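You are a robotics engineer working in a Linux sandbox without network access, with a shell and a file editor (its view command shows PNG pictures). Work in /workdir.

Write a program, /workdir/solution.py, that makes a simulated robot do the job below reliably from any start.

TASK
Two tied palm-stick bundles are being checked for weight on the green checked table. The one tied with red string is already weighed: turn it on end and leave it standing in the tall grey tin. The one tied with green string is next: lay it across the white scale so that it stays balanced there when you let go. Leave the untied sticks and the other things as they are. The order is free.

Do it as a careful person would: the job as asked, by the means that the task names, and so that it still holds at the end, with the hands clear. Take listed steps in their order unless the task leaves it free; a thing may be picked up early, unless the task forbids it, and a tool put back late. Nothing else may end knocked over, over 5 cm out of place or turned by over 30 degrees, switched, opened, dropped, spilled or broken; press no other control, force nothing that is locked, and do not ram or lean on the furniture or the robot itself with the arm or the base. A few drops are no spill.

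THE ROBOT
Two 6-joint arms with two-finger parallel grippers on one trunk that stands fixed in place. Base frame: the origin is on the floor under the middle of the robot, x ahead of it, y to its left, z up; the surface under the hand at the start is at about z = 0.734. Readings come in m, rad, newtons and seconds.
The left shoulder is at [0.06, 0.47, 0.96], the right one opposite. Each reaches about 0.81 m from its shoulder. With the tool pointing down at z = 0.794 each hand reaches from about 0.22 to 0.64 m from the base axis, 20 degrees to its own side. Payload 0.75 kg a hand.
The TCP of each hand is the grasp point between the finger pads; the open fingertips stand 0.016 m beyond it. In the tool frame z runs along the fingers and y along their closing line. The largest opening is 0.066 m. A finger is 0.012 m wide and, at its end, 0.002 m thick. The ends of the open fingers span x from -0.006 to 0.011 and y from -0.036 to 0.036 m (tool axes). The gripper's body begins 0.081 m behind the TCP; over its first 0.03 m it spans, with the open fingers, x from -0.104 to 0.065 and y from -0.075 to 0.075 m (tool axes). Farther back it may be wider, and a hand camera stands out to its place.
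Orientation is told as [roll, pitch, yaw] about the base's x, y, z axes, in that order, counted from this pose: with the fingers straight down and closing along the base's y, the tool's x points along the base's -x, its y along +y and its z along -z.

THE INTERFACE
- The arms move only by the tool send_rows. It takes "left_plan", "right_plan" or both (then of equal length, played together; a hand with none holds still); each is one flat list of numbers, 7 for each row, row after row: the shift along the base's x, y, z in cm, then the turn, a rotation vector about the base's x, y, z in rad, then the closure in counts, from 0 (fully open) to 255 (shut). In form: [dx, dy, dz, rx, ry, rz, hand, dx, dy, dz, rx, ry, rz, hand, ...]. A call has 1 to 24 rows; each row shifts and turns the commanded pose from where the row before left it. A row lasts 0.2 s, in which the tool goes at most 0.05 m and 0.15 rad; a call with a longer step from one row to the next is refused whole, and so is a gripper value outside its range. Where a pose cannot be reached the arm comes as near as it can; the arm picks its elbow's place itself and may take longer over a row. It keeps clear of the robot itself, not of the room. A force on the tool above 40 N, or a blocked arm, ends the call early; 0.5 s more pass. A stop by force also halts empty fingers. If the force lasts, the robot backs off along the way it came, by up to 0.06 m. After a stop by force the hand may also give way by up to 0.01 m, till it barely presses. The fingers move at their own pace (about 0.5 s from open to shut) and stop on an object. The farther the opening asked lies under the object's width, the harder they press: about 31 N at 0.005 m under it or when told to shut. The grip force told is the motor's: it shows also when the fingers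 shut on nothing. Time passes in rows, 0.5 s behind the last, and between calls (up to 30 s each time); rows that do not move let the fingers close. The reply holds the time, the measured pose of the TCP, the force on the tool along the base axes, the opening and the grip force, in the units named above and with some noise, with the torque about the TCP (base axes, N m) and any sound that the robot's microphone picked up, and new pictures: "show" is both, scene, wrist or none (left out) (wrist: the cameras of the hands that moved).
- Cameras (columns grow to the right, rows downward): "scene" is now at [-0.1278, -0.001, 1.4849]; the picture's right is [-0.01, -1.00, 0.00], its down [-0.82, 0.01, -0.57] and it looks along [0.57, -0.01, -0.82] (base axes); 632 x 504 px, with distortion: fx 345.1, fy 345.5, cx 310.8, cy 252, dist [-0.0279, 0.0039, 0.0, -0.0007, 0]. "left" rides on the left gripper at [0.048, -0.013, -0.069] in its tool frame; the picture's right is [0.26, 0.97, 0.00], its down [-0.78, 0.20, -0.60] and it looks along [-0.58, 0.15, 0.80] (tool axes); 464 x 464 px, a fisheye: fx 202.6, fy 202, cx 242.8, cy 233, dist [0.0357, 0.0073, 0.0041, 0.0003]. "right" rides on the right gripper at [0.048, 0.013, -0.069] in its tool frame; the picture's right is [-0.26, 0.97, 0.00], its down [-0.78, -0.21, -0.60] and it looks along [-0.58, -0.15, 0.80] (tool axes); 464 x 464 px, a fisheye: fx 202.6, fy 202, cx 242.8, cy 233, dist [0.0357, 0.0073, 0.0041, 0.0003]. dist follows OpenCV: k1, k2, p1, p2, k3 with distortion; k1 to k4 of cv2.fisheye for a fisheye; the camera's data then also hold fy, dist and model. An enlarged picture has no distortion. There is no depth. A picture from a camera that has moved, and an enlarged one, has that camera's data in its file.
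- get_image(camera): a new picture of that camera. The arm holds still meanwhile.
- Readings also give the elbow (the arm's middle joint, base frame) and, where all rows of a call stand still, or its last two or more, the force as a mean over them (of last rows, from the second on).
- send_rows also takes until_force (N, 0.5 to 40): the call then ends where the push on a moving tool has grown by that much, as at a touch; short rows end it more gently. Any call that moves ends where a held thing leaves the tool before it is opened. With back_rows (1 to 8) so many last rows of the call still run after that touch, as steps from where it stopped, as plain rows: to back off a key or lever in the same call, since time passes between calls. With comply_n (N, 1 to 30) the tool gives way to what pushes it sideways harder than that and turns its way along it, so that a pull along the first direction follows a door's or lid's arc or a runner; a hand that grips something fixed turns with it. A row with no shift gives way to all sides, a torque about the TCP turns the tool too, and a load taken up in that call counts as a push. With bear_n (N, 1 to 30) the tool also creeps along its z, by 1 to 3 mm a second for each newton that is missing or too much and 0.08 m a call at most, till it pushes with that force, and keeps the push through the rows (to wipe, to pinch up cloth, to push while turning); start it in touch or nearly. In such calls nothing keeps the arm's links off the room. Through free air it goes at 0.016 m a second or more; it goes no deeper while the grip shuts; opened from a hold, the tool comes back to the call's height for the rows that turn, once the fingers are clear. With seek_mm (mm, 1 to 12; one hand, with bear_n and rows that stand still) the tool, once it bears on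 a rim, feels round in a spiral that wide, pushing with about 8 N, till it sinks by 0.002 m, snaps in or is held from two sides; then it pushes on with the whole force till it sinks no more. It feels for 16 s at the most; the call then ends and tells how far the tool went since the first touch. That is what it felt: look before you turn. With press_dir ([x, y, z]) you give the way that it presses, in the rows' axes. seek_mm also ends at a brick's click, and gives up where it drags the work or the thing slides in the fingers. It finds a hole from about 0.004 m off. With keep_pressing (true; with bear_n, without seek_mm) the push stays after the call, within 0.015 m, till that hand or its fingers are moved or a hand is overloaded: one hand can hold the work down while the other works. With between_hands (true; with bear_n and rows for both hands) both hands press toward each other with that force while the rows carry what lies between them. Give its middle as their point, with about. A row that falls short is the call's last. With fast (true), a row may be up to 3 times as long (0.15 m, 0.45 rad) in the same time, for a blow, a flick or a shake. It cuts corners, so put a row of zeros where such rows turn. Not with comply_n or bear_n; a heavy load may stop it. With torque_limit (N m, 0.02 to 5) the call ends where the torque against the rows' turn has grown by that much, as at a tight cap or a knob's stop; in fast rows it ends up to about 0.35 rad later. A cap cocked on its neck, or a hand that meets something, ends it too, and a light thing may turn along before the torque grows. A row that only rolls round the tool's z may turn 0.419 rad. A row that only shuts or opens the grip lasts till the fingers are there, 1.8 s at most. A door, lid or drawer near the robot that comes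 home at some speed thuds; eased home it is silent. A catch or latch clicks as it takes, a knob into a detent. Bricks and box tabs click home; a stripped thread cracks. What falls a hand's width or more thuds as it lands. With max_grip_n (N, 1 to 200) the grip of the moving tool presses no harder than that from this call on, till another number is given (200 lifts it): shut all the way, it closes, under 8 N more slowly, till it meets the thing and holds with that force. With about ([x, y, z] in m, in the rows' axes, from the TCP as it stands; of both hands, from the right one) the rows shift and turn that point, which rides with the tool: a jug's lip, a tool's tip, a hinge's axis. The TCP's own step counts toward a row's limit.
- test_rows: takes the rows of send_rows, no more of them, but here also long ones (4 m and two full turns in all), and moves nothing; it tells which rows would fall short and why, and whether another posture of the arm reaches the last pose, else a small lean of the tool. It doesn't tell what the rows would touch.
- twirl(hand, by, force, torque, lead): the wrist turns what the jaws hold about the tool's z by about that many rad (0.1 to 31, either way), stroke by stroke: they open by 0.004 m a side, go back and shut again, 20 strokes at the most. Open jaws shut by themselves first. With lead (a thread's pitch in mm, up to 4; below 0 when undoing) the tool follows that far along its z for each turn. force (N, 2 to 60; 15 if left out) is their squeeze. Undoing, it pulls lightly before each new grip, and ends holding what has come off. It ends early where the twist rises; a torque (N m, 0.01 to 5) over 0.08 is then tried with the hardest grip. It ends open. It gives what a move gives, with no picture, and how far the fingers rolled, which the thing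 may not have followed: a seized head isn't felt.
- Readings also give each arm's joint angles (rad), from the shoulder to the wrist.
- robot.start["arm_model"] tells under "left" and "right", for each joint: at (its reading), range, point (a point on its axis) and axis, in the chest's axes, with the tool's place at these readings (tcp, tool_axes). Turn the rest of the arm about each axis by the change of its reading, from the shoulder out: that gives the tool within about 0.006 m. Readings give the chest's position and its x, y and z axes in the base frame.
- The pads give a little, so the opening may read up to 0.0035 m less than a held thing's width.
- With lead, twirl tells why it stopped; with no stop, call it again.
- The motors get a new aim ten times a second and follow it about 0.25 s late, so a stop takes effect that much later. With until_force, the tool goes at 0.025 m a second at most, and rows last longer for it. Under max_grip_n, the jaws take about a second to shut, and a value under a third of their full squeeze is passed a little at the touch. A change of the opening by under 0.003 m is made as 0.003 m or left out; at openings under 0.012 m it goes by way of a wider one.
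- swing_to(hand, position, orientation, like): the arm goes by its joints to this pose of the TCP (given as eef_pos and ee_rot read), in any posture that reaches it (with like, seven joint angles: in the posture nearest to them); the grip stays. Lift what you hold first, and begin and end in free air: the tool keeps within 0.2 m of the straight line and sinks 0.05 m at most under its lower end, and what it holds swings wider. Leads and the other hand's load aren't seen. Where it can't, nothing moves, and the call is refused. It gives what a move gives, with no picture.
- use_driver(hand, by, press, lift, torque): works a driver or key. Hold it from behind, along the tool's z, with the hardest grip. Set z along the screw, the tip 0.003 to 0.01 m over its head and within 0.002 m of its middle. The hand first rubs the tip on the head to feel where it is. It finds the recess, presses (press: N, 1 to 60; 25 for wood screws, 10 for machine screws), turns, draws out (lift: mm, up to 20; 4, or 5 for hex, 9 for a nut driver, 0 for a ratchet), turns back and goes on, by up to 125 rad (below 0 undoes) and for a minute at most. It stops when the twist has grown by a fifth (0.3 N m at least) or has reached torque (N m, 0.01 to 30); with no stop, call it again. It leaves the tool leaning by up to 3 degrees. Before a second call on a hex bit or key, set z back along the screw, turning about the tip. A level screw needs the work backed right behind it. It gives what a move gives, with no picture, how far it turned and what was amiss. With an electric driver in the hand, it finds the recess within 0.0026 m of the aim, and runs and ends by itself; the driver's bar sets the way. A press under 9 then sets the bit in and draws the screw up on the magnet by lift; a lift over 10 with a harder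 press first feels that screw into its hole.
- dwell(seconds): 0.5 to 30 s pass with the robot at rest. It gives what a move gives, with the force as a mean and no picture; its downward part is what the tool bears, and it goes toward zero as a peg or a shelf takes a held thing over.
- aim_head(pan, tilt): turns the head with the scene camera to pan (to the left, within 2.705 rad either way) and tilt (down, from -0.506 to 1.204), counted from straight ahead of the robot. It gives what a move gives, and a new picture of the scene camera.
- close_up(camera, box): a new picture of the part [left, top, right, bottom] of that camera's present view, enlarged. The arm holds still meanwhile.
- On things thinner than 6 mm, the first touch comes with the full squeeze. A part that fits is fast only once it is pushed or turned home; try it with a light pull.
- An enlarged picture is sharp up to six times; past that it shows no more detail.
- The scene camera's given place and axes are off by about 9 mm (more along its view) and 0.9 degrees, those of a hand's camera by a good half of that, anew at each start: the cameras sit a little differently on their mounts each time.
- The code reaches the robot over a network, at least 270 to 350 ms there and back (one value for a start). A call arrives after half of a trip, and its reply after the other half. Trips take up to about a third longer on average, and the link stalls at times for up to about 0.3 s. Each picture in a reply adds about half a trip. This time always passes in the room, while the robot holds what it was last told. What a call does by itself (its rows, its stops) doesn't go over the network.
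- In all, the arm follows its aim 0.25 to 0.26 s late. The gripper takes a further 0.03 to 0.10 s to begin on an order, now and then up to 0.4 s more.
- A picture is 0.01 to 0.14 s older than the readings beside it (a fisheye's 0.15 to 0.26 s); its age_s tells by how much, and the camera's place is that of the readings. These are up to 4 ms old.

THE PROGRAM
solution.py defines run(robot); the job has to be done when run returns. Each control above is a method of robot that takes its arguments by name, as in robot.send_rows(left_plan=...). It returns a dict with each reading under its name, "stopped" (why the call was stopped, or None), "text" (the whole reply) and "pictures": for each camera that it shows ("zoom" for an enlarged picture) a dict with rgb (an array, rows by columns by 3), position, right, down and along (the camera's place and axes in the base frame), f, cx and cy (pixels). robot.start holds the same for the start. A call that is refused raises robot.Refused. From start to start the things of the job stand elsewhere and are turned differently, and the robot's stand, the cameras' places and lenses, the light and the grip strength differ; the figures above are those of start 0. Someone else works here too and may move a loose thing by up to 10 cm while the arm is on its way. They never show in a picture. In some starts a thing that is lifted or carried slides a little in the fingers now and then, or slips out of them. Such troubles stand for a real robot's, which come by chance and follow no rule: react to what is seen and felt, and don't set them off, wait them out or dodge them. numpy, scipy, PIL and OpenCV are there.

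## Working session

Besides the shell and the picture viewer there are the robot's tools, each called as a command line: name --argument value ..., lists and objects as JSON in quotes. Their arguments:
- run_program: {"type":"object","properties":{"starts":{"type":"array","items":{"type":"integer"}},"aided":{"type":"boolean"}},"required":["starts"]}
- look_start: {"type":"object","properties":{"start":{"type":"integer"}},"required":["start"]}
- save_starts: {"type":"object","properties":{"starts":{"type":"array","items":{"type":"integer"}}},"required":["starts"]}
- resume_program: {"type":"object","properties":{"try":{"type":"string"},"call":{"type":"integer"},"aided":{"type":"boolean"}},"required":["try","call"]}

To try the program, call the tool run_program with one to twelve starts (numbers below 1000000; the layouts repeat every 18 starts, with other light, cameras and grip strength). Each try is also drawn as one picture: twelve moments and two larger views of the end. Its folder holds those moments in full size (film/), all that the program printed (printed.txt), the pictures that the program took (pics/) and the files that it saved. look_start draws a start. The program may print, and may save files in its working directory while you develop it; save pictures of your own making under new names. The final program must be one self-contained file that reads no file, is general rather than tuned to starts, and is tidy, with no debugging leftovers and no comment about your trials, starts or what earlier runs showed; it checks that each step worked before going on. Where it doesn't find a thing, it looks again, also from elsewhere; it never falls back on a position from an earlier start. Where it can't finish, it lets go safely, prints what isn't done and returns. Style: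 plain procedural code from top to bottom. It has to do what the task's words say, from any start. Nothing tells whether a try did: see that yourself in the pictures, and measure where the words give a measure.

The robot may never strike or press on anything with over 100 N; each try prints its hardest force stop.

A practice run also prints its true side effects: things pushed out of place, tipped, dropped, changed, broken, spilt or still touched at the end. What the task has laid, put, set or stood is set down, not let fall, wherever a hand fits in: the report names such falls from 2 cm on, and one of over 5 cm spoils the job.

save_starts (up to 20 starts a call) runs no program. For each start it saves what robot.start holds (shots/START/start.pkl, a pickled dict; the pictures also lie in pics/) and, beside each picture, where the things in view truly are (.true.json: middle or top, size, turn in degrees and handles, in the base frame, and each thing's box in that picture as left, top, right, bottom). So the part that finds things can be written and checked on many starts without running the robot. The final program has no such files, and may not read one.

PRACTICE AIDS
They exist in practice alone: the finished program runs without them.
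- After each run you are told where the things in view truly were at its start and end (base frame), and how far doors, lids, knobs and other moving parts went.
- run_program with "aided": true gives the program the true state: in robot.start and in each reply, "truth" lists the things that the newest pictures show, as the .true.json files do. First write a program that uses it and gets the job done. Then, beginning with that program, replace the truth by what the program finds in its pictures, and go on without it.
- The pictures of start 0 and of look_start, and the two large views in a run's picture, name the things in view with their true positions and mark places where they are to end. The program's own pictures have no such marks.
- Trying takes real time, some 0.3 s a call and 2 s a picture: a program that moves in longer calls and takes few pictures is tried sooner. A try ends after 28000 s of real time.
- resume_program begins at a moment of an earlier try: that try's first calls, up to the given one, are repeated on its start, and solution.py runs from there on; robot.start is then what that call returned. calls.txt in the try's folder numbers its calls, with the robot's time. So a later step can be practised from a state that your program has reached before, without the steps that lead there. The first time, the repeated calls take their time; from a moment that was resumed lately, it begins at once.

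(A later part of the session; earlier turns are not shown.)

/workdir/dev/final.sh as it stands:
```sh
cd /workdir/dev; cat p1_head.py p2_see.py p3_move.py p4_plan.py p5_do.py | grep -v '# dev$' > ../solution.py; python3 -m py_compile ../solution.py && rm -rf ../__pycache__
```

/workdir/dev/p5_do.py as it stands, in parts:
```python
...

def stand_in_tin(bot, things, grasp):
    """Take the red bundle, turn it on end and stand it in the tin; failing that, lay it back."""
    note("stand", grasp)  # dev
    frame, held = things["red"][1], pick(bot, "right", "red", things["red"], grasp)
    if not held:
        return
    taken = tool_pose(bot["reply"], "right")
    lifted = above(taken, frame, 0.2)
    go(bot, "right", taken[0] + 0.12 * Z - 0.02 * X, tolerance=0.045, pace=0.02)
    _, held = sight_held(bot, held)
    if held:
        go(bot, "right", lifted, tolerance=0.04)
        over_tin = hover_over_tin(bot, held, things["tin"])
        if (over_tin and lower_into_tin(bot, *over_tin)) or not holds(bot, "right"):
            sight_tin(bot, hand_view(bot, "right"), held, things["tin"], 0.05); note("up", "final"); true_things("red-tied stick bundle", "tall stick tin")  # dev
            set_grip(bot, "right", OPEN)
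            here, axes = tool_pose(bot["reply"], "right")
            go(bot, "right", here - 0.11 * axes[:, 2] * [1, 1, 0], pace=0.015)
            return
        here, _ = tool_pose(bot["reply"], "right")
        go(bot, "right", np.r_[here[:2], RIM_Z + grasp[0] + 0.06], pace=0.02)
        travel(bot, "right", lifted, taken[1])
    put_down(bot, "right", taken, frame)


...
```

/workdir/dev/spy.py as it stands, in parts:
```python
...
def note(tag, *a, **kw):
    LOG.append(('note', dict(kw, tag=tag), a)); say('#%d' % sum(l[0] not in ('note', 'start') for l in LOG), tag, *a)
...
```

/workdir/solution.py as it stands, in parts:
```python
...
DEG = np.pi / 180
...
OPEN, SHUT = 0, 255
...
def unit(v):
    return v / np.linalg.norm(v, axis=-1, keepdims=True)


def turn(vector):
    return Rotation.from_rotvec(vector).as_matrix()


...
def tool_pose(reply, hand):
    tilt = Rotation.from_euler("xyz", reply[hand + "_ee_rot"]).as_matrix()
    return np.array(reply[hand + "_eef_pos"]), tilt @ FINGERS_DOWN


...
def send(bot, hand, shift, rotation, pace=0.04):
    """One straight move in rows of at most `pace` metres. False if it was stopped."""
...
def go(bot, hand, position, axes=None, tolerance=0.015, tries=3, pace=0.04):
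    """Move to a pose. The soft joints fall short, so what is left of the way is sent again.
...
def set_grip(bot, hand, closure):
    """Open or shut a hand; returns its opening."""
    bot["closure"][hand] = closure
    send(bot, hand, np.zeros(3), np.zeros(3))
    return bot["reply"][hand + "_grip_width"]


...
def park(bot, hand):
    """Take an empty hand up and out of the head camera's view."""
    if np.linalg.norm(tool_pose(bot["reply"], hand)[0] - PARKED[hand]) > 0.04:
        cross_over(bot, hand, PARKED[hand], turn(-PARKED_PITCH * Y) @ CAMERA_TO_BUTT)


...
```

resume_program --try "020_start29010" --call 68 --aided true

```text
start 29010: the program ran to its end; ended at 128 s after 16 calls; force stops 0; side effects: stick tin was pushed out of place; bundle is still touched; picture: runs/022_start29010/film.png
truly, at the start (base frame, m): red-tied stick bundle middle [0.574, -0.05, 0.775], turned -90.0 degrees; tall stick tin middle [0.479, -0.217, 0.835], turned -29.0 degrees; tied stick bundle middle [0.526, 0.175, 0.759], turned -81.0 degrees; bundle scale pan top [0.538, -0.05, 0.758], turned -90.0 degrees; raffia tail middle [0.322, 0.099, 0.749]; raffia tail middle [0.328, 0.168, 0.743]; raffia tail middle [0.418, 0.113, 0.748]; bundle scale tare button middle [0.434, -0.105, 0.759], slid to -0.0 (shut 0.0, open 0.002)
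truly, at the end (base frame, m): red-tied stick bundle middle [0.31, -0.167, 0.95], turned -88.0 degrees; tall stick tin middle [0.419, -0.199, 0.846], turned -30.0 degrees; tied stick bundle middle [0.526, 0.175, 0.759], turned -81.0 degrees; bundle scale pan top [0.538, -0.05, 0.758], turned -90.0 degrees; bundle scale tare button middle [0.434, -0.105, 0.759], slid to -0.0 (shut 0.0, open 0.002); bundle scale middle [0.52, -0.05, 0.749], turned -90.0 degrees; raffia tail middle [0.322, 0.099, 0.749]; raffia tail middle [0.418, 0.113, 0.748]; palm stick middle [0.479, 0.394, 0.753], turned -77.0 degrees; palm stick middle [0.477, 0.358, 0.752], turned -81.0 degrees; palm stick middle [0.479, 0.399, 0.75], turned -94.0 degrees; palm stick middle [0.481, 0.366, 0.754], turned -80.0 degrees; palm stick middle [0.483, 0.378, 0.754], turned -77.0 degrees; palm stick middle [0.468, 0.412, 0.745], turned -76.0 degrees; palm stick middle [0.471, 0.415, 0.749], turned -72.0 degrees; palm stick middle [0.474, 0.377, 0.747], turned -78.0 degrees
truly, parts that move: bundle scale tare button slides from 0 (shut) to 2 (open) mm: -0 at the start, -0 to -0 on the way, -0 at the end
before | [0.437, -0.21, 0.983] -111.0 103 [0.743, 1.223] | [0.479, -0.217, 0.835] -29.0 0 [0.74, 0.93]
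open | [0.434, -0.202, 0.979] -107.0 108 [0.742, 1.216] | [0.479, -0.217, 0.835] -29.0 0 [0.74, 0.93]
open2 | [0.434, -0.202, 0.979] -107.0 108 [0.742, 1.216] | [0.479, -0.217, 0.835] -29.0 0 [0.74, 0.93]
back0 [0.4229, -0.1973, 1.0026] 0.0661 | [0.423, -0.199, 0.979] -106.0 111 [0.745, 1.213] | [0.474, -0.216, 0.837] -29.0 3 [0.739, 0.935]
back1 [0.4064, -0.1924, 1.0001] 0.0661 | [0.411, -0.195, 0.978] -106.0 114 [0.748, 1.208] | [0.47, -0.214, 0.839] -28.0 6 [0.739, 0.94]
back2 [0.3905, -0.1881, 0.9985] 0.0661 | [0.35, -0.173, 0.964] -89.0 125 [0.756, 1.171] | [0.441, -0.204, 0.847] -28.0 23 [0.737, 0.957]
back3 [0.3747, -0.1839, 0.9973] 0.0661 | [0.338, -0.171, 0.959] -86.0 124 [0.755, 1.162] | [0.434, -0.203, 0.847] -29.0 26 [0.736, 0.958]
back4 [0.3588, -0.179, 0.9976] 0.0661 | [0.324, -0.168, 0.955] -87.0 124 [0.751, 1.159] | [0.427, -0.201, 0.847] -30.0 30 [0.735, 0.958]
back5 [0.3424, -0.1748, 0.9972] 0.0661 | [0.31, -0.167, 0.95] -88.0 123 [0.743, 1.157] | [0.419, -0.199, 0.846] -30.0 34 [0.734, 0.958]
```

```bash
cd /workdir/runs/022_start29010; ls pics | head -30; python3 - <<'E'
import cv2,glob,numpy as np
fs=sorted(glob.glob('pics/*right.png'))
print(fs)
ims=[cv2.imread(f) for f in fs]
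ims=[ims[i] for i in (0,1,3,4,5,8)] if len(ims)>=9 else ims[:6]
cv2.imwrite('/tmp/a.png',np.vstack([np.hstack(ims[:3]),np.hstack(ims[3:6])]))
E
```

```text
088_right.json
088_right.png
090_right.json
090_right.png
091_right.json
091_right.png
094_right.json
094_right.png
096_right.json
096_right.png
098_right.json
098_right.png
100_right.json
100_right.png
103_right.json
103_right.png
105_right.json
105_right.png
['pics/088_right.png', 'pics/090_right.png', 'pics/091_right.png', 'pics/094_right.png', 'pics/096_right.png', 'pics/098_right.png', 'pics/100_right.png', 'pics/103_right.png', 'pics/105_right.png']
```

View /tmp/a.png

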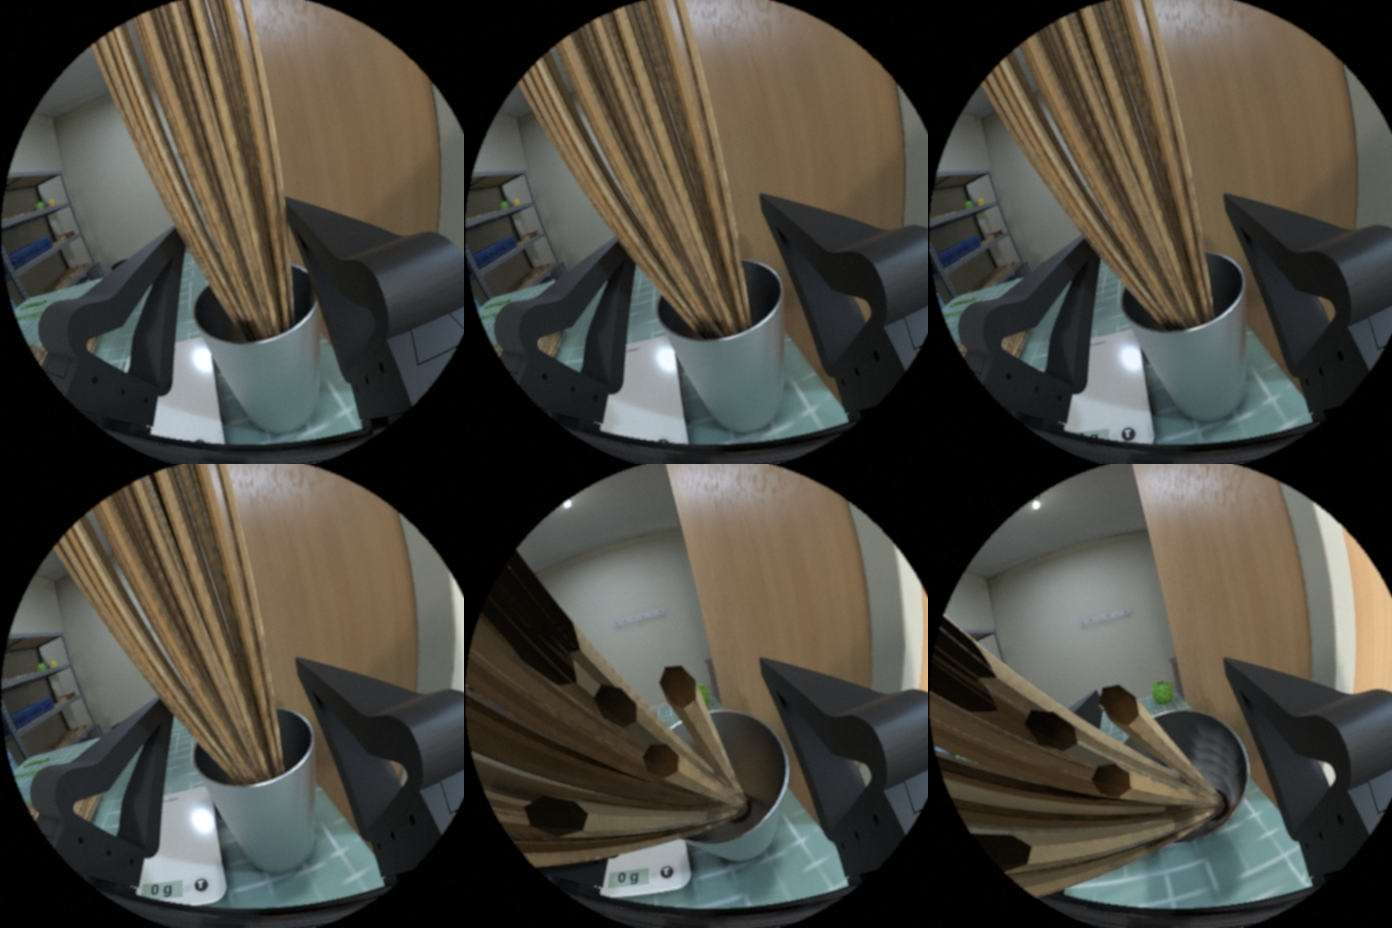

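```bash
cd /workdir/dev; cat > exp2.py <<'E'

def show(bot, tag, cam="right"):
    r = bot['robot'].get_image(camera=cam); T = {t['name']: t for t in r.get('truth', [])}
    out = [tag, np.round(tool_pose(bot['reply'], 'right')[0] * 1000).astype(int)]
    for k in ("red-tied stick bundle", "tall stick tin"):
        if k in T: out += ['|', np.round(np.array(T[k]['centre']) * 1000).astype(int), int(T[k]['yaw']), T[k]['tilt']]
    print(*out)
def run(robot):
    bot = {"robot": robot, "reply": robot.start, "closure": {"right": SHUT}}
    show(bot, 'before')
    set_grip(bot, "right", OPEN)
    show(bot, 'open')
    here, axes = tool_pose(bot["reply"], "right")
    down = turn(-15 * DEG * Y) @ -Z; back = -unit(axes[:, 2] - (axes[:, 2] @ down) * down)
    for i in range(5):
        for sg in (1, -1):
            send(bot, "right", sg * 0.03 * down + 0.005 * back, np.zeros(3), 0.02)
            show(bot, 'saw%d' % sg)
    send(bot, "right", 0.06 * unit(back * [1, 1, 0]), np.zeros(3), 0.015)
    show(bot, 'end')
E
sh final.sh; cat exp2.py >> ../solution.py
```

```text
(no output)
```

resume_program --try "020_start29010" --call 68 --aided true

```text
start 29010: the program ran to its end; ended at 136 s after 25 calls; force stops 0; side effects: none; picture: runs/023_start29010/film.png
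truly, at the start (base frame, m): red-tied stick bundle middle [0.574, -0.05, 0.775], turned -90.0 degrees; tall stick tin middle [0.479, -0.217, 0.835], turned -29.0 degrees; tied stick bundle middle [0.526, 0.175, 0.759], turned -81.0 degrees; bundle scale pan top [0.538, -0.05, 0.758], turned -90.0 degrees; raffia tail middle [0.322, 0.099, 0.749]; raffia tail middle [0.328, 0.168, 0.743]; raffia tail middle [0.418, 0.113, 0.748]; bundle scale tare button middle [0.434, -0.105, 0.759], slid to -0.0 (shut 0.0, open 0.002)
truly, at the end (base frame, m): red-tied stick bundle middle [0.434, -0.202, 0.979], turned -107.0 degrees; tall stick tin middle [0.479, -0.217, 0.835], turned -29.0 degrees; tied stick bundle middle [0.526, 0.175, 0.759], turned -81.0 degrees; bundle scale pan top [0.538, -0.05, 0.758], turned -90.0 degrees; bundle scale tare button middle [0.434, -0.105, 0.759], slid to -0.0 (shut 0.0, open 0.002); bundle scale middle [0.52, -0.05, 0.749], turned -90.0 degrees; raffia tail middle [0.322, 0.099, 0.749]; raffia tail middle [0.418, 0.113, 0.748]; palm stick middle [0.479, 0.394, 0.753], turned -77.0 degrees; palm stick middle [0.477, 0.358, 0.752], turned -81.0 degrees; palm stick middle [0.479, 0.399, 0.75], turned -94.0 degrees; palm stick middle [0.481, 0.366, 0.754], turned -80.0 degrees; palm stick middle [0.483, 0.378, 0.754], turned -77.0 degrees; palm stick middle [0.468, 0.412, 0.745], turned -76.0 degrees; palm stick middle [0.471, 0.415, 0.749], turned -72.0 degrees; palm stick middle [0.474, 0.377, 0.747], turned -78.0 degrees
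truly, parts that move: bundle scale tare button slides from 0 (shut) to 2 (open) mm: -0 at the start, -0 to -0 on the way, -0 at the end
before [ 436 -202 1007] | [ 437 -210  983] -111 103 | [ 479 -217  835] -29 0
open [ 436 -201 1004] | [ 434 -202  979] -107 108 | [ 479 -217  835] -29 0
saw1 [ 438 -201  975] | [ 434 -202  979] -107 108 | [ 479 -217  835] -29 0
saw-1 [ 429 -198  989] | [ 434 -202  979] -107 108 | [ 479 -217  835] -29 0
saw1 [ 429 -198  972] | [ 434 -202  979] -107 108 | [ 479 -217  835] -29 0
saw-1 [ 420 -196  986] | [ 434 -202  979] -107 108 | [ 479 -217  835] -29 0
saw1 [ 420 -195  969] | [ 434 -202  979] -107 108 | [ 479 -217  835] -29 0
saw-1 [ 412 -194  985] | [ 434 -202  979] -107 108 | [ 479 -217  835] -29 0
saw1 [ 411 -194  967] | [ 434 -202  979] -107 108 | [ 479 -217  835] -29 0
saw-1 [ 401 -190  981] | [ 434 -202  979] -107 108 | [ 479 -217  835] -29 0
saw1 [ 400 -191  964] | [ 434 -202  979] -107 108 | [ 479 -217  835] -29 0
saw-1 [ 392 -189  980] | [ 434 -202  979] -107 108 | [ 479 -217  835] -29 0
end [ 335 -174  982] | [ 434 -202  979] -107 108 | [ 479 -217  835] -29 0
```

```bash
cd /workdir/dev; python3 - <<'E'
s=open('exp2.py').read()
head=s[:s.index("    for i in range(5):")]
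open('exp3.py','w').write(head+'''    side = unit(np.cross(Z, -back))
    for i in range(5):
        for sg in (1, -1):
            send(bot, "right", sg * 0.025 * down + 0.005 * back - 0.002 * side, np.zeros(3), 0.02)
            show(bot, 'saw%d' % sg)
    send(bot, "right", 0.06 * unit(back * [1, 1, 0]), np.zeros(3), 0.015)
    show(bot, 'end')
''')
open('exp4.py','w').write(head+'''    side = unit(np.cross(Z, -back))
    for i in range(5):
        send(bot, "right", 0.007 * down + 0.007 * back - 0.001 * side, np.zeros(3), 0.02)
        show(bot, 'diag')
    for i in range(3):
        send(bot, "right", 0.02 * unit(back * [1, 1, 0]), np.zeros(3), 0.015)
        show(bot, 'end')
''')
E
sh final.sh; cat exp3.py >> ../solution.py
```

```text
(no output)
```

resume_program --try "020_start29010" --call 68 --aided true

```text
start 29010: the program ran to its end; ended at 136 s after 25 calls; force stops 0; side effects: none; picture: runs/024_start29010/film.png
truly, at the start (base frame, m): red-tied stick bundle middle [0.574, -0.05, 0.775], turned -90.0 degrees; tall stick tin middle [0.479, -0.217, 0.835], turned -29.0 degrees; tied stick bundle middle [0.526, 0.175, 0.759], turned -81.0 degrees; bundle scale pan top [0.538, -0.05, 0.758], turned -90.0 degrees; raffia tail middle [0.322, 0.099, 0.749]; raffia tail middle [0.328, 0.168, 0.743]; raffia tail middle [0.418, 0.113, 0.748]; bundle scale tare button middle [0.434, -0.105, 0.759], slid to -0.0 (shut 0.0, open 0.002)
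truly, at the end (base frame, m): red-tied stick bundle middle [0.431, -0.209, 0.979], turned -96.0 degrees; tall stick tin middle [0.478, -0.216, 0.835], turned -26.0 degrees; tied stick bundle middle [0.526, 0.175, 0.759], turned -81.0 degrees; bundle scale pan top [0.538, -0.05, 0.758], turned -90.0 degrees; bundle scale tare button middle [0.434, -0.105, 0.759], slid to -0.0 (shut 0.0, open 0.002); bundle scale middle [0.52, -0.05, 0.749], turned -90.0 degrees; raffia tail middle [0.322, 0.099, 0.749]; raffia tail middle [0.418, 0.113, 0.748]; palm stick middle [0.479, 0.394, 0.753], turned -77.0 degrees; palm stick middle [0.477, 0.358, 0.752], turned -81.0 degrees; palm stick middle [0.479, 0.399, 0.75], turned -94.0 degrees; palm stick middle [0.481, 0.366, 0.754], turned -80.0 degrees; palm stick middle [0.483, 0.378, 0.754], turned -77.0 degrees; palm stick middle [0.468, 0.412, 0.745], turned -76.0 degrees; palm stick middle [0.471, 0.415, 0.749], turned -72.0 degrees; palm stick middle [0.474, 0.377, 0.747], turned -78.0 degrees
truly, parts that move: bundle scale tare button slides from 0 (shut) to 2 (open) mm: -0 at the start, -0 to -0 on the way, -0 at the end
before [ 436 -202 1007] | [ 437 -210  983] -111 103 | [ 479 -217  835] -29 0
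open [ 436 -201 1004] | [ 434 -202  979] -107 108 | [ 479 -217  835] -29 0
saw1 [ 436 -202  979] | [ 434 -202  979] -107 108 | [ 479 -217  835] -29 0
saw-1 [ 428 -202  988] | [ 433 -204  979] -106 108 | [ 479 -217  835] -29 0
saw1 [ 427 -203  978] | [ 432 -205  979] -105 108 | [ 478 -217  835] -29 0
saw-1 [ 418 -203  986] | [ 430 -207  979] -103 108 | [ 478 -217  836] -28 1
saw1 [ 417 -205  974] | [ 430 -209  979] -101 108 | [ 477 -217  835] -28 1
saw-1 [ 409 -206  984] | [ 431 -209  979] -96 108 | [ 478 -216  835] -26 0
saw1 [ 407 -208  972] | [ 431 -209  979] -96 108 | [ 478 -216  835] -26 0
saw-1 [ 397 -206  981] | [ 431 -209  979] -96 108 | [ 478 -216  835] -26 0
saw1 [ 395 -209  969] | [ 431 -209  979] -96 108 | [ 478 -216  835] -26 0
saw-1 [ 387 -208  980] | [ 431 -209  979] -96 108 | [ 478 -216  835] -26 0
end [ 330 -194  982] | [ 431 -209  979] -96 108 | [ 478 -216  835] -26 0
```

```bash
cd /workdir/dev; sed -i 's/0.001 \* side/0.002 * side/' exp4.py; sh final.sh; cat exp4.py >> ../solution.py
```

```text
(no output)
```

resume_program --try "020_start29010" --call 68 --aided true

```text
start 29010: the program ran to its end; ended at 130 s after 19 calls; force stops 0; side effects: none; picture: runs/025_start29010/film.png
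truly, at the start (base frame, m): red-tied stick bundle middle [0.574, -0.05, 0.775], turned -90.0 degrees; tall stick tin middle [0.479, -0.217, 0.835], turned -29.0 degrees; tied stick bundle middle [0.526, 0.175, 0.759], turned -81.0 degrees; bundle scale pan top [0.538, -0.05, 0.758], turned -90.0 degrees; raffia tail middle [0.322, 0.099, 0.749]; raffia tail middle [0.328, 0.168, 0.743]; raffia tail middle [0.418, 0.113, 0.748]; bundle scale tare button middle [0.434, -0.105, 0.759], slid to -0.0 (shut 0.0, open 0.002)
truly, at the end (base frame, m): red-tied stick bundle middle [0.434, -0.199, 0.979], turned -104.0 degrees; tall stick tin middle [0.478, -0.216, 0.835], turned -27.0 degrees; tied stick bundle middle [0.526, 0.175, 0.759], turned -81.0 degrees; bundle scale pan top [0.538, -0.05, 0.758], turned -90.0 degrees; bundle scale tare button middle [0.434, -0.105, 0.759], slid to -0.0 (shut 0.0, open 0.002); bundle scale middle [0.52, -0.05, 0.749], turned -90.0 degrees; raffia tail middle [0.322, 0.099, 0.749]; raffia tail middle [0.418, 0.113, 0.748]; palm stick middle [0.479, 0.394, 0.753], turned -77.0 degrees; palm stick middle [0.477, 0.358, 0.752], turned -81.0 degrees; palm stick middle [0.479, 0.399, 0.75], turned -94.0 degrees; palm stick middle [0.481, 0.366, 0.754], turned -80.0 degrees; palm stick middle [0.483, 0.378, 0.754], turned -77.0 degrees; palm stick middle [0.468, 0.412, 0.745], turned -76.0 degrees; palm stick middle [0.471, 0.415, 0.749], turned -72.0 degrees; palm stick middle [0.474, 0.377, 0.747], turned -78.0 degrees
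truly, parts that move: bundle scale tare button slides from 0 (shut) to 2 (open) mm: -0 at the start, -0 to -0 on the way, -0 at the end
before [ 436 -202 1007] | [ 437 -210  983] -111 103 | [ 479 -217  835] -29 0
open [ 436 -201 1004] | [ 434 -202  979] -107 108 | [ 479 -217  835] -29 0
diag [ 433 -202  999] | [ 432 -202  979] -107 109 | [ 478 -217  835] -29 0
diag [ 428 -202  991] | [ 431 -204  979] -106 108 | [ 478 -217  835] -28 0
diag [ 423 -202  982] | [ 430 -204  979] -105 109 | [ 478 -217  836] -28 1
diag [ 418 -202  974] | [ 428 -205  979] -105 109 | [ 477 -217  836] -27 1
diag [ 412 -202  964] | [ 434 -199  979] -104 108 | [ 478 -216  835] -27 0
end [ 394 -198  961] | [ 434 -199  979] -104 108 | [ 478 -216  835] -27 0
end [ 374 -192  960] | [ 434 -199  979] -104 108 | [ 478 -216  835] -27 0
end [ 354 -187  959] | [ 434 -199  979] -104 108 | [ 478 -216  835] -27 0
```

```bash
cd /workdir/dev; python3 - <<'E'
s=open('p5_do.py').read()
old='''            set_grip(bot, "right", OPEN)
            here, axes = tool_pose(bot["reply"], "right")
            go(bot, "right", here - 0.11 * axes[:, 2] * [1, 1, 0], pace=0.015)
            return
'''
new='''            leave_standing(bot)
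            return
'''
assert old in s
s=s.replace(old,new)
s=s.replace('''def stand_in_tin(bot''','''def leave_standing(bot):
    """Open the right hand and draw it off the bundle in the tin.

    It first sinks along the sticks: a finger that slid straight back on them would drag the tin over.
    """
    set_grip(bot, "right", OPEN)
    here, axes = tool_pose(bot["reply"], "right")
    back = -unit(axes[:, 2] * [1, 1, 0])
    go(bot, "right", here + 0.027 * back - 0.04 * Z, tolerance=0.012, pace=0.012)
    go(bot, "right", here + 0.11 * back, pace=0.015)


def stand_in_tin(bot''')
open('p5_do.py','w').write(s)
s=open('exp2.py').read()
head=s[:s.index("    here, axes =")]
open('exp5.py','w').write(head+'''    here, axes = tool_pose(bot["reply"], "right")
    side = unit(np.cross(Z, axes[:, 2]))
    go(bot, "right", here + PUSH * side, tolerance=0.003, pace=0.005); show(bot, 'pushed')
    global go_
    def go2(*a, **k):
        r = go_(*a, **k); show(bot, 'go'); return r
    globals()['go'] = go2
    leave_standing(bot)
    globals()['go'] = go_
    park(bot, 'right'); show(bot, 'parked', 'scene')
go_ = go
''')
E
sh final.sh; cat exp5.py >> ../solution.py; echo "PUSH = -0.012" >> ../solution.py; grep -n "send_rows\|get_image" ../runs/020_start24012/calls.txt | sed -n 85,96p; grep -n "#9[2-7]" ../runs/020_start24012/trace.txt | cut -c1-150
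```

```text
93:93 157.1 s send_rows
94:94 160.3 s send_rows
95:95 160.7 s get_image
96:96 162.2 s send_rows
97:97 164.4 s send_rows
98:98 166.1 s send_rows
99:99 169.1 s send_rows
102:102 174.1 s send_rows
103:103 176.5 s send_rows
104:104 176.8 s get_image
105:105 178.4 s send_rows
106:106 178.8 s get_image
103:   #92 right t 153.8 to [ 0.411 -0.256  0.999] err [-5  0  8]  F [-4 -7  6] w 0.0528 q [ 1.02  0.42  2.26 -1.96  1.74 -0.38]
104:   #93 right t 157.1 to [ 0.411 -0.256  0.999] err [-2 -1 -6]  F [-6 -9  6] w 0.0528 q [ 1.01  0.46  2.25 -1.96  1.75 -0.34]
105:   #94 right t 160.3 to [ 0.411 -0.256  0.999] err [-1  0 -9]  F [-5 -8  9] w 0.0528 q [ 1.    0.48  2.24 -1.97  1.76 -0.33]
106:#95 tin None 0.42
107:#95 up final
108:   #97 right t 164.4 to [ 0.31  -0.228  0.989] err [ 3  3 -6]  F [ 3  9 -8] w 0.0658 q [ 1.33  0.49  2.27 -1.66  1.89 -0.32]
```

resume_program --try "020_start29010" --call 68 --aided true

```text
start 29010: the program ran to its end; ended at 134 s after 16 calls; force stops 0; side effects: none; picture: runs/026_start29010/film.png
truly, at the start (base frame, m): red-tied stick bundle middle [0.574, -0.05, 0.775], turned -90.0 degrees; tall stick tin middle [0.479, -0.217, 0.835], turned -29.0 degrees; tied stick bundle middle [0.526, 0.175, 0.759], turned -81.0 degrees; bundle scale pan top [0.538, -0.05, 0.758], turned -90.0 degrees; raffia tail middle [0.322, 0.099, 0.749]; raffia tail middle [0.328, 0.168, 0.743]; raffia tail middle [0.418, 0.113, 0.748]; bundle scale tare button middle [0.434, -0.105, 0.759], slid to -0.0 (shut 0.0, open 0.002)
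truly, at the end (base frame, m): red-tied stick bundle middle [0.431, -0.205, 0.978], turned -103.0 degrees; tall stick tin middle [0.478, -0.216, 0.835], turned -27.0 degrees; tied stick bundle middle [0.526, 0.175, 0.759], turned -81.0 degrees; bundle scale pan top [0.538, -0.05, 0.758], turned -90.0 degrees; palm stick middle [0.479, 0.394, 0.753], turned -77.0 degrees; palm stick middle [0.477, 0.358, 0.752], turned -81.0 degrees; palm stick middle [0.479, 0.399, 0.75], turned -94.0 degrees; palm stick middle [0.481, 0.366, 0.754], turned -80.0 degrees; palm stick middle [0.483, 0.378, 0.754], turned -77.0 degrees; palm stick middle [0.468, 0.412, 0.745], turned -76.0 degrees; palm stick middle [0.471, 0.415, 0.749], turned -72.0 degrees; palm stick middle [0.474, 0.377, 0.747], turned -78.0 degrees; palm stick middle [0.476, 0.363, 0.751], turned -82.0 degrees; palm stick middle [0.488, 0.374, 0.751], turned -81.0 degrees; palm stick middle [0.474, 0.345, 0.747], turned -81.0 degrees; palm stick middle [0.48, 0.364, 0.745], turned -80.0 degrees
truly, parts that move: bundle scale tare button slides from 0 (shut) to 2 (open) mm: -0 at the start, -0 to -0 on the way, -0 at the end
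before [ 436 -202 1007] | [ 437 -210  983] -111 103 | [ 479 -217  835] -29 0
open [ 436 -201 1004] | [ 434 -202  979] -107 108 | [ 479 -217  835] -29 0
pushed [ 434 -215 1004] | [ 429 -213  980] -108 108 | [ 477 -218  836] -28 1
go [ 406 -210  964] | [ 404 -212  977] -98 115 | [ 467 -217  840] -27 7
go [ 328 -183  994] | [ 431 -205  978] -103 109 | [ 478 -216  835] -27 0
parked [ 239 -333 1102] | [ 431 -205  978] -103 109 | [ 478 -216  835] -27 0
```

```bash
cd /workdir/dev; python3 - <<'E'
s=open('p5_do.py').read()
old=s[s.index("def leave_standing"):s.index("def stand_in_tin")]
new='''def leave_standing(bot):
    """Open the right hand and ease it off the bundle in the tin.

    It works its way back in strokes along the sticks: a finger that slid straight back on them
    could drag the tin over.
    """
    set_grip(bot, "right", OPEN)
    here, axes = tool_pose(bot["reply"], "right")
    back = -unit(axes[:, 2] * [1, 1, 0])
    for rise in (-0.025, 0.035, -0.038, 0.038, -0.042):
        send(bot, "right", 0.0065 * back + rise * Z, np.zeros(3), pace=0.015)
    go(bot, "right", here + 0.11 * back, pace=0.015)


'''
open('p5_do.py','w').write(s.replace(old,new))
s=open('exp5.py').read().replace("globals()['go'] = go2","globals()['send'] = go2").replace("globals()['go'] = go_","globals()['send'] = go_").replace("go_ = go\n","go_ = send\n")
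open('exp6.py','w').write(s)
E
sh final.sh; cat exp6.py >> ../solution.py; echo "PUSH = -0.012" >> ../solution.py
```

```text
(no output)
```

resume_program --try "020_start29010" --call 68 --aided true

```text
start 29010: the program ran to its end; ended at 140 s after 24 calls; force stops 0; side effects: none; picture: runs/027_start29010/film.png
truly, at the start (base frame, m): red-tied stick bundle middle [0.574, -0.05, 0.775], turned -90.0 degrees; tall stick tin middle [0.479, -0.217, 0.835], turned -29.0 degrees; tied stick bundle middle [0.526, 0.175, 0.759], turned -81.0 degrees; bundle scale pan top [0.538, -0.05, 0.758], turned -90.0 degrees; raffia tail middle [0.322, 0.099, 0.749]; raffia tail middle [0.328, 0.168, 0.743]; raffia tail middle [0.418, 0.113, 0.748]; bundle scale tare button middle [0.434, -0.105, 0.759], slid to -0.0 (shut 0.0, open 0.002)
truly, at the end (base frame, m): red-tied stick bundle middle [0.43, -0.207, 0.978], turned -98.0 degrees; tall stick tin middle [0.477, -0.215, 0.835], turned -25.0 degrees; tied stick bundle middle [0.526, 0.175, 0.759], turned -81.0 degrees; bundle scale pan top [0.538, -0.05, 0.758], turned -90.0 degrees; palm stick middle [0.479, 0.394, 0.753], turned -77.0 degrees; palm stick middle [0.477, 0.358, 0.752], turned -81.0 degrees; palm stick middle [0.479, 0.399, 0.75], turned -94.0 degrees; palm stick middle [0.481, 0.366, 0.754], turned -80.0 degrees; palm stick middle [0.483, 0.378, 0.754], turned -77.0 degrees; palm stick middle [0.468, 0.412, 0.745], turned -76.0 degrees; palm stick middle [0.471, 0.415, 0.749], turned -72.0 degrees; palm stick middle [0.474, 0.377, 0.747], turned -78.0 degrees; palm stick middle [0.476, 0.363, 0.751], turned -82.0 degrees; palm stick middle [0.488, 0.374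, 0.751], turned -81.0 degrees; palm stick middle [0.474, 0.345, 0.747], turned -81.0 degrees; palm stick middle [0.48, 0.364, 0.745], turned -80.0 degrees
truly, parts that move: bundle scale tare button slides from 0 (shut) to 2 (open) mm: -0 at the start, -0 to -0 on the way, -0 at the end
before [ 436 -202 1007] | [ 437 -210  983] -111 103 | [ 479 -217  835] -29 0
open [ 436 -201 1004] | [ 434 -202  979] -107 108 | [ 479 -217  835] -29 0
pushed [ 434 -215 1004] | [ 429 -213  980] -108 108 | [ 477 -218  836] -28 1
go [ 433 -215 1005] | [ 429 -213  980] -108 108 | [ 476 -217  836] -27 1
go [ 428 -215  995] | [ 424 -214  979] -105 109 | [ 474 -217  837] -27 2
go [ 423 -213 1016] | [ 428 -214  979] -100 109 | [ 476 -216  836] -26 1
go [ 415 -212  992] | [ 417 -214  978] -99 112 | [ 471 -216  838] -26 4
go [ 410 -209 1016] | [ 427 -215  979] -96 109 | [ 476 -216  836] -25 1
go [ 402 -209  988] | [ 430 -207  978] -98 109 | [ 477 -215  835] -25 0
go [ 329 -186  993] | [ 430 -207  978] -98 109 | [ 477 -215  835] -25 0
parked [ 236 -330 1105] | [ 430 -207  978] -98 109 | [ 477 -215  835] -25 0
```

```bash
cd /workdir/dev; sh final.sh; cp ../solution.py final_b.py; grep -c "note(\|trace_move\|true_things\|dev\b\|truth" ../solution.py; awk 'length>120' ../solution.py | wc -l
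```

```text
0
0
```

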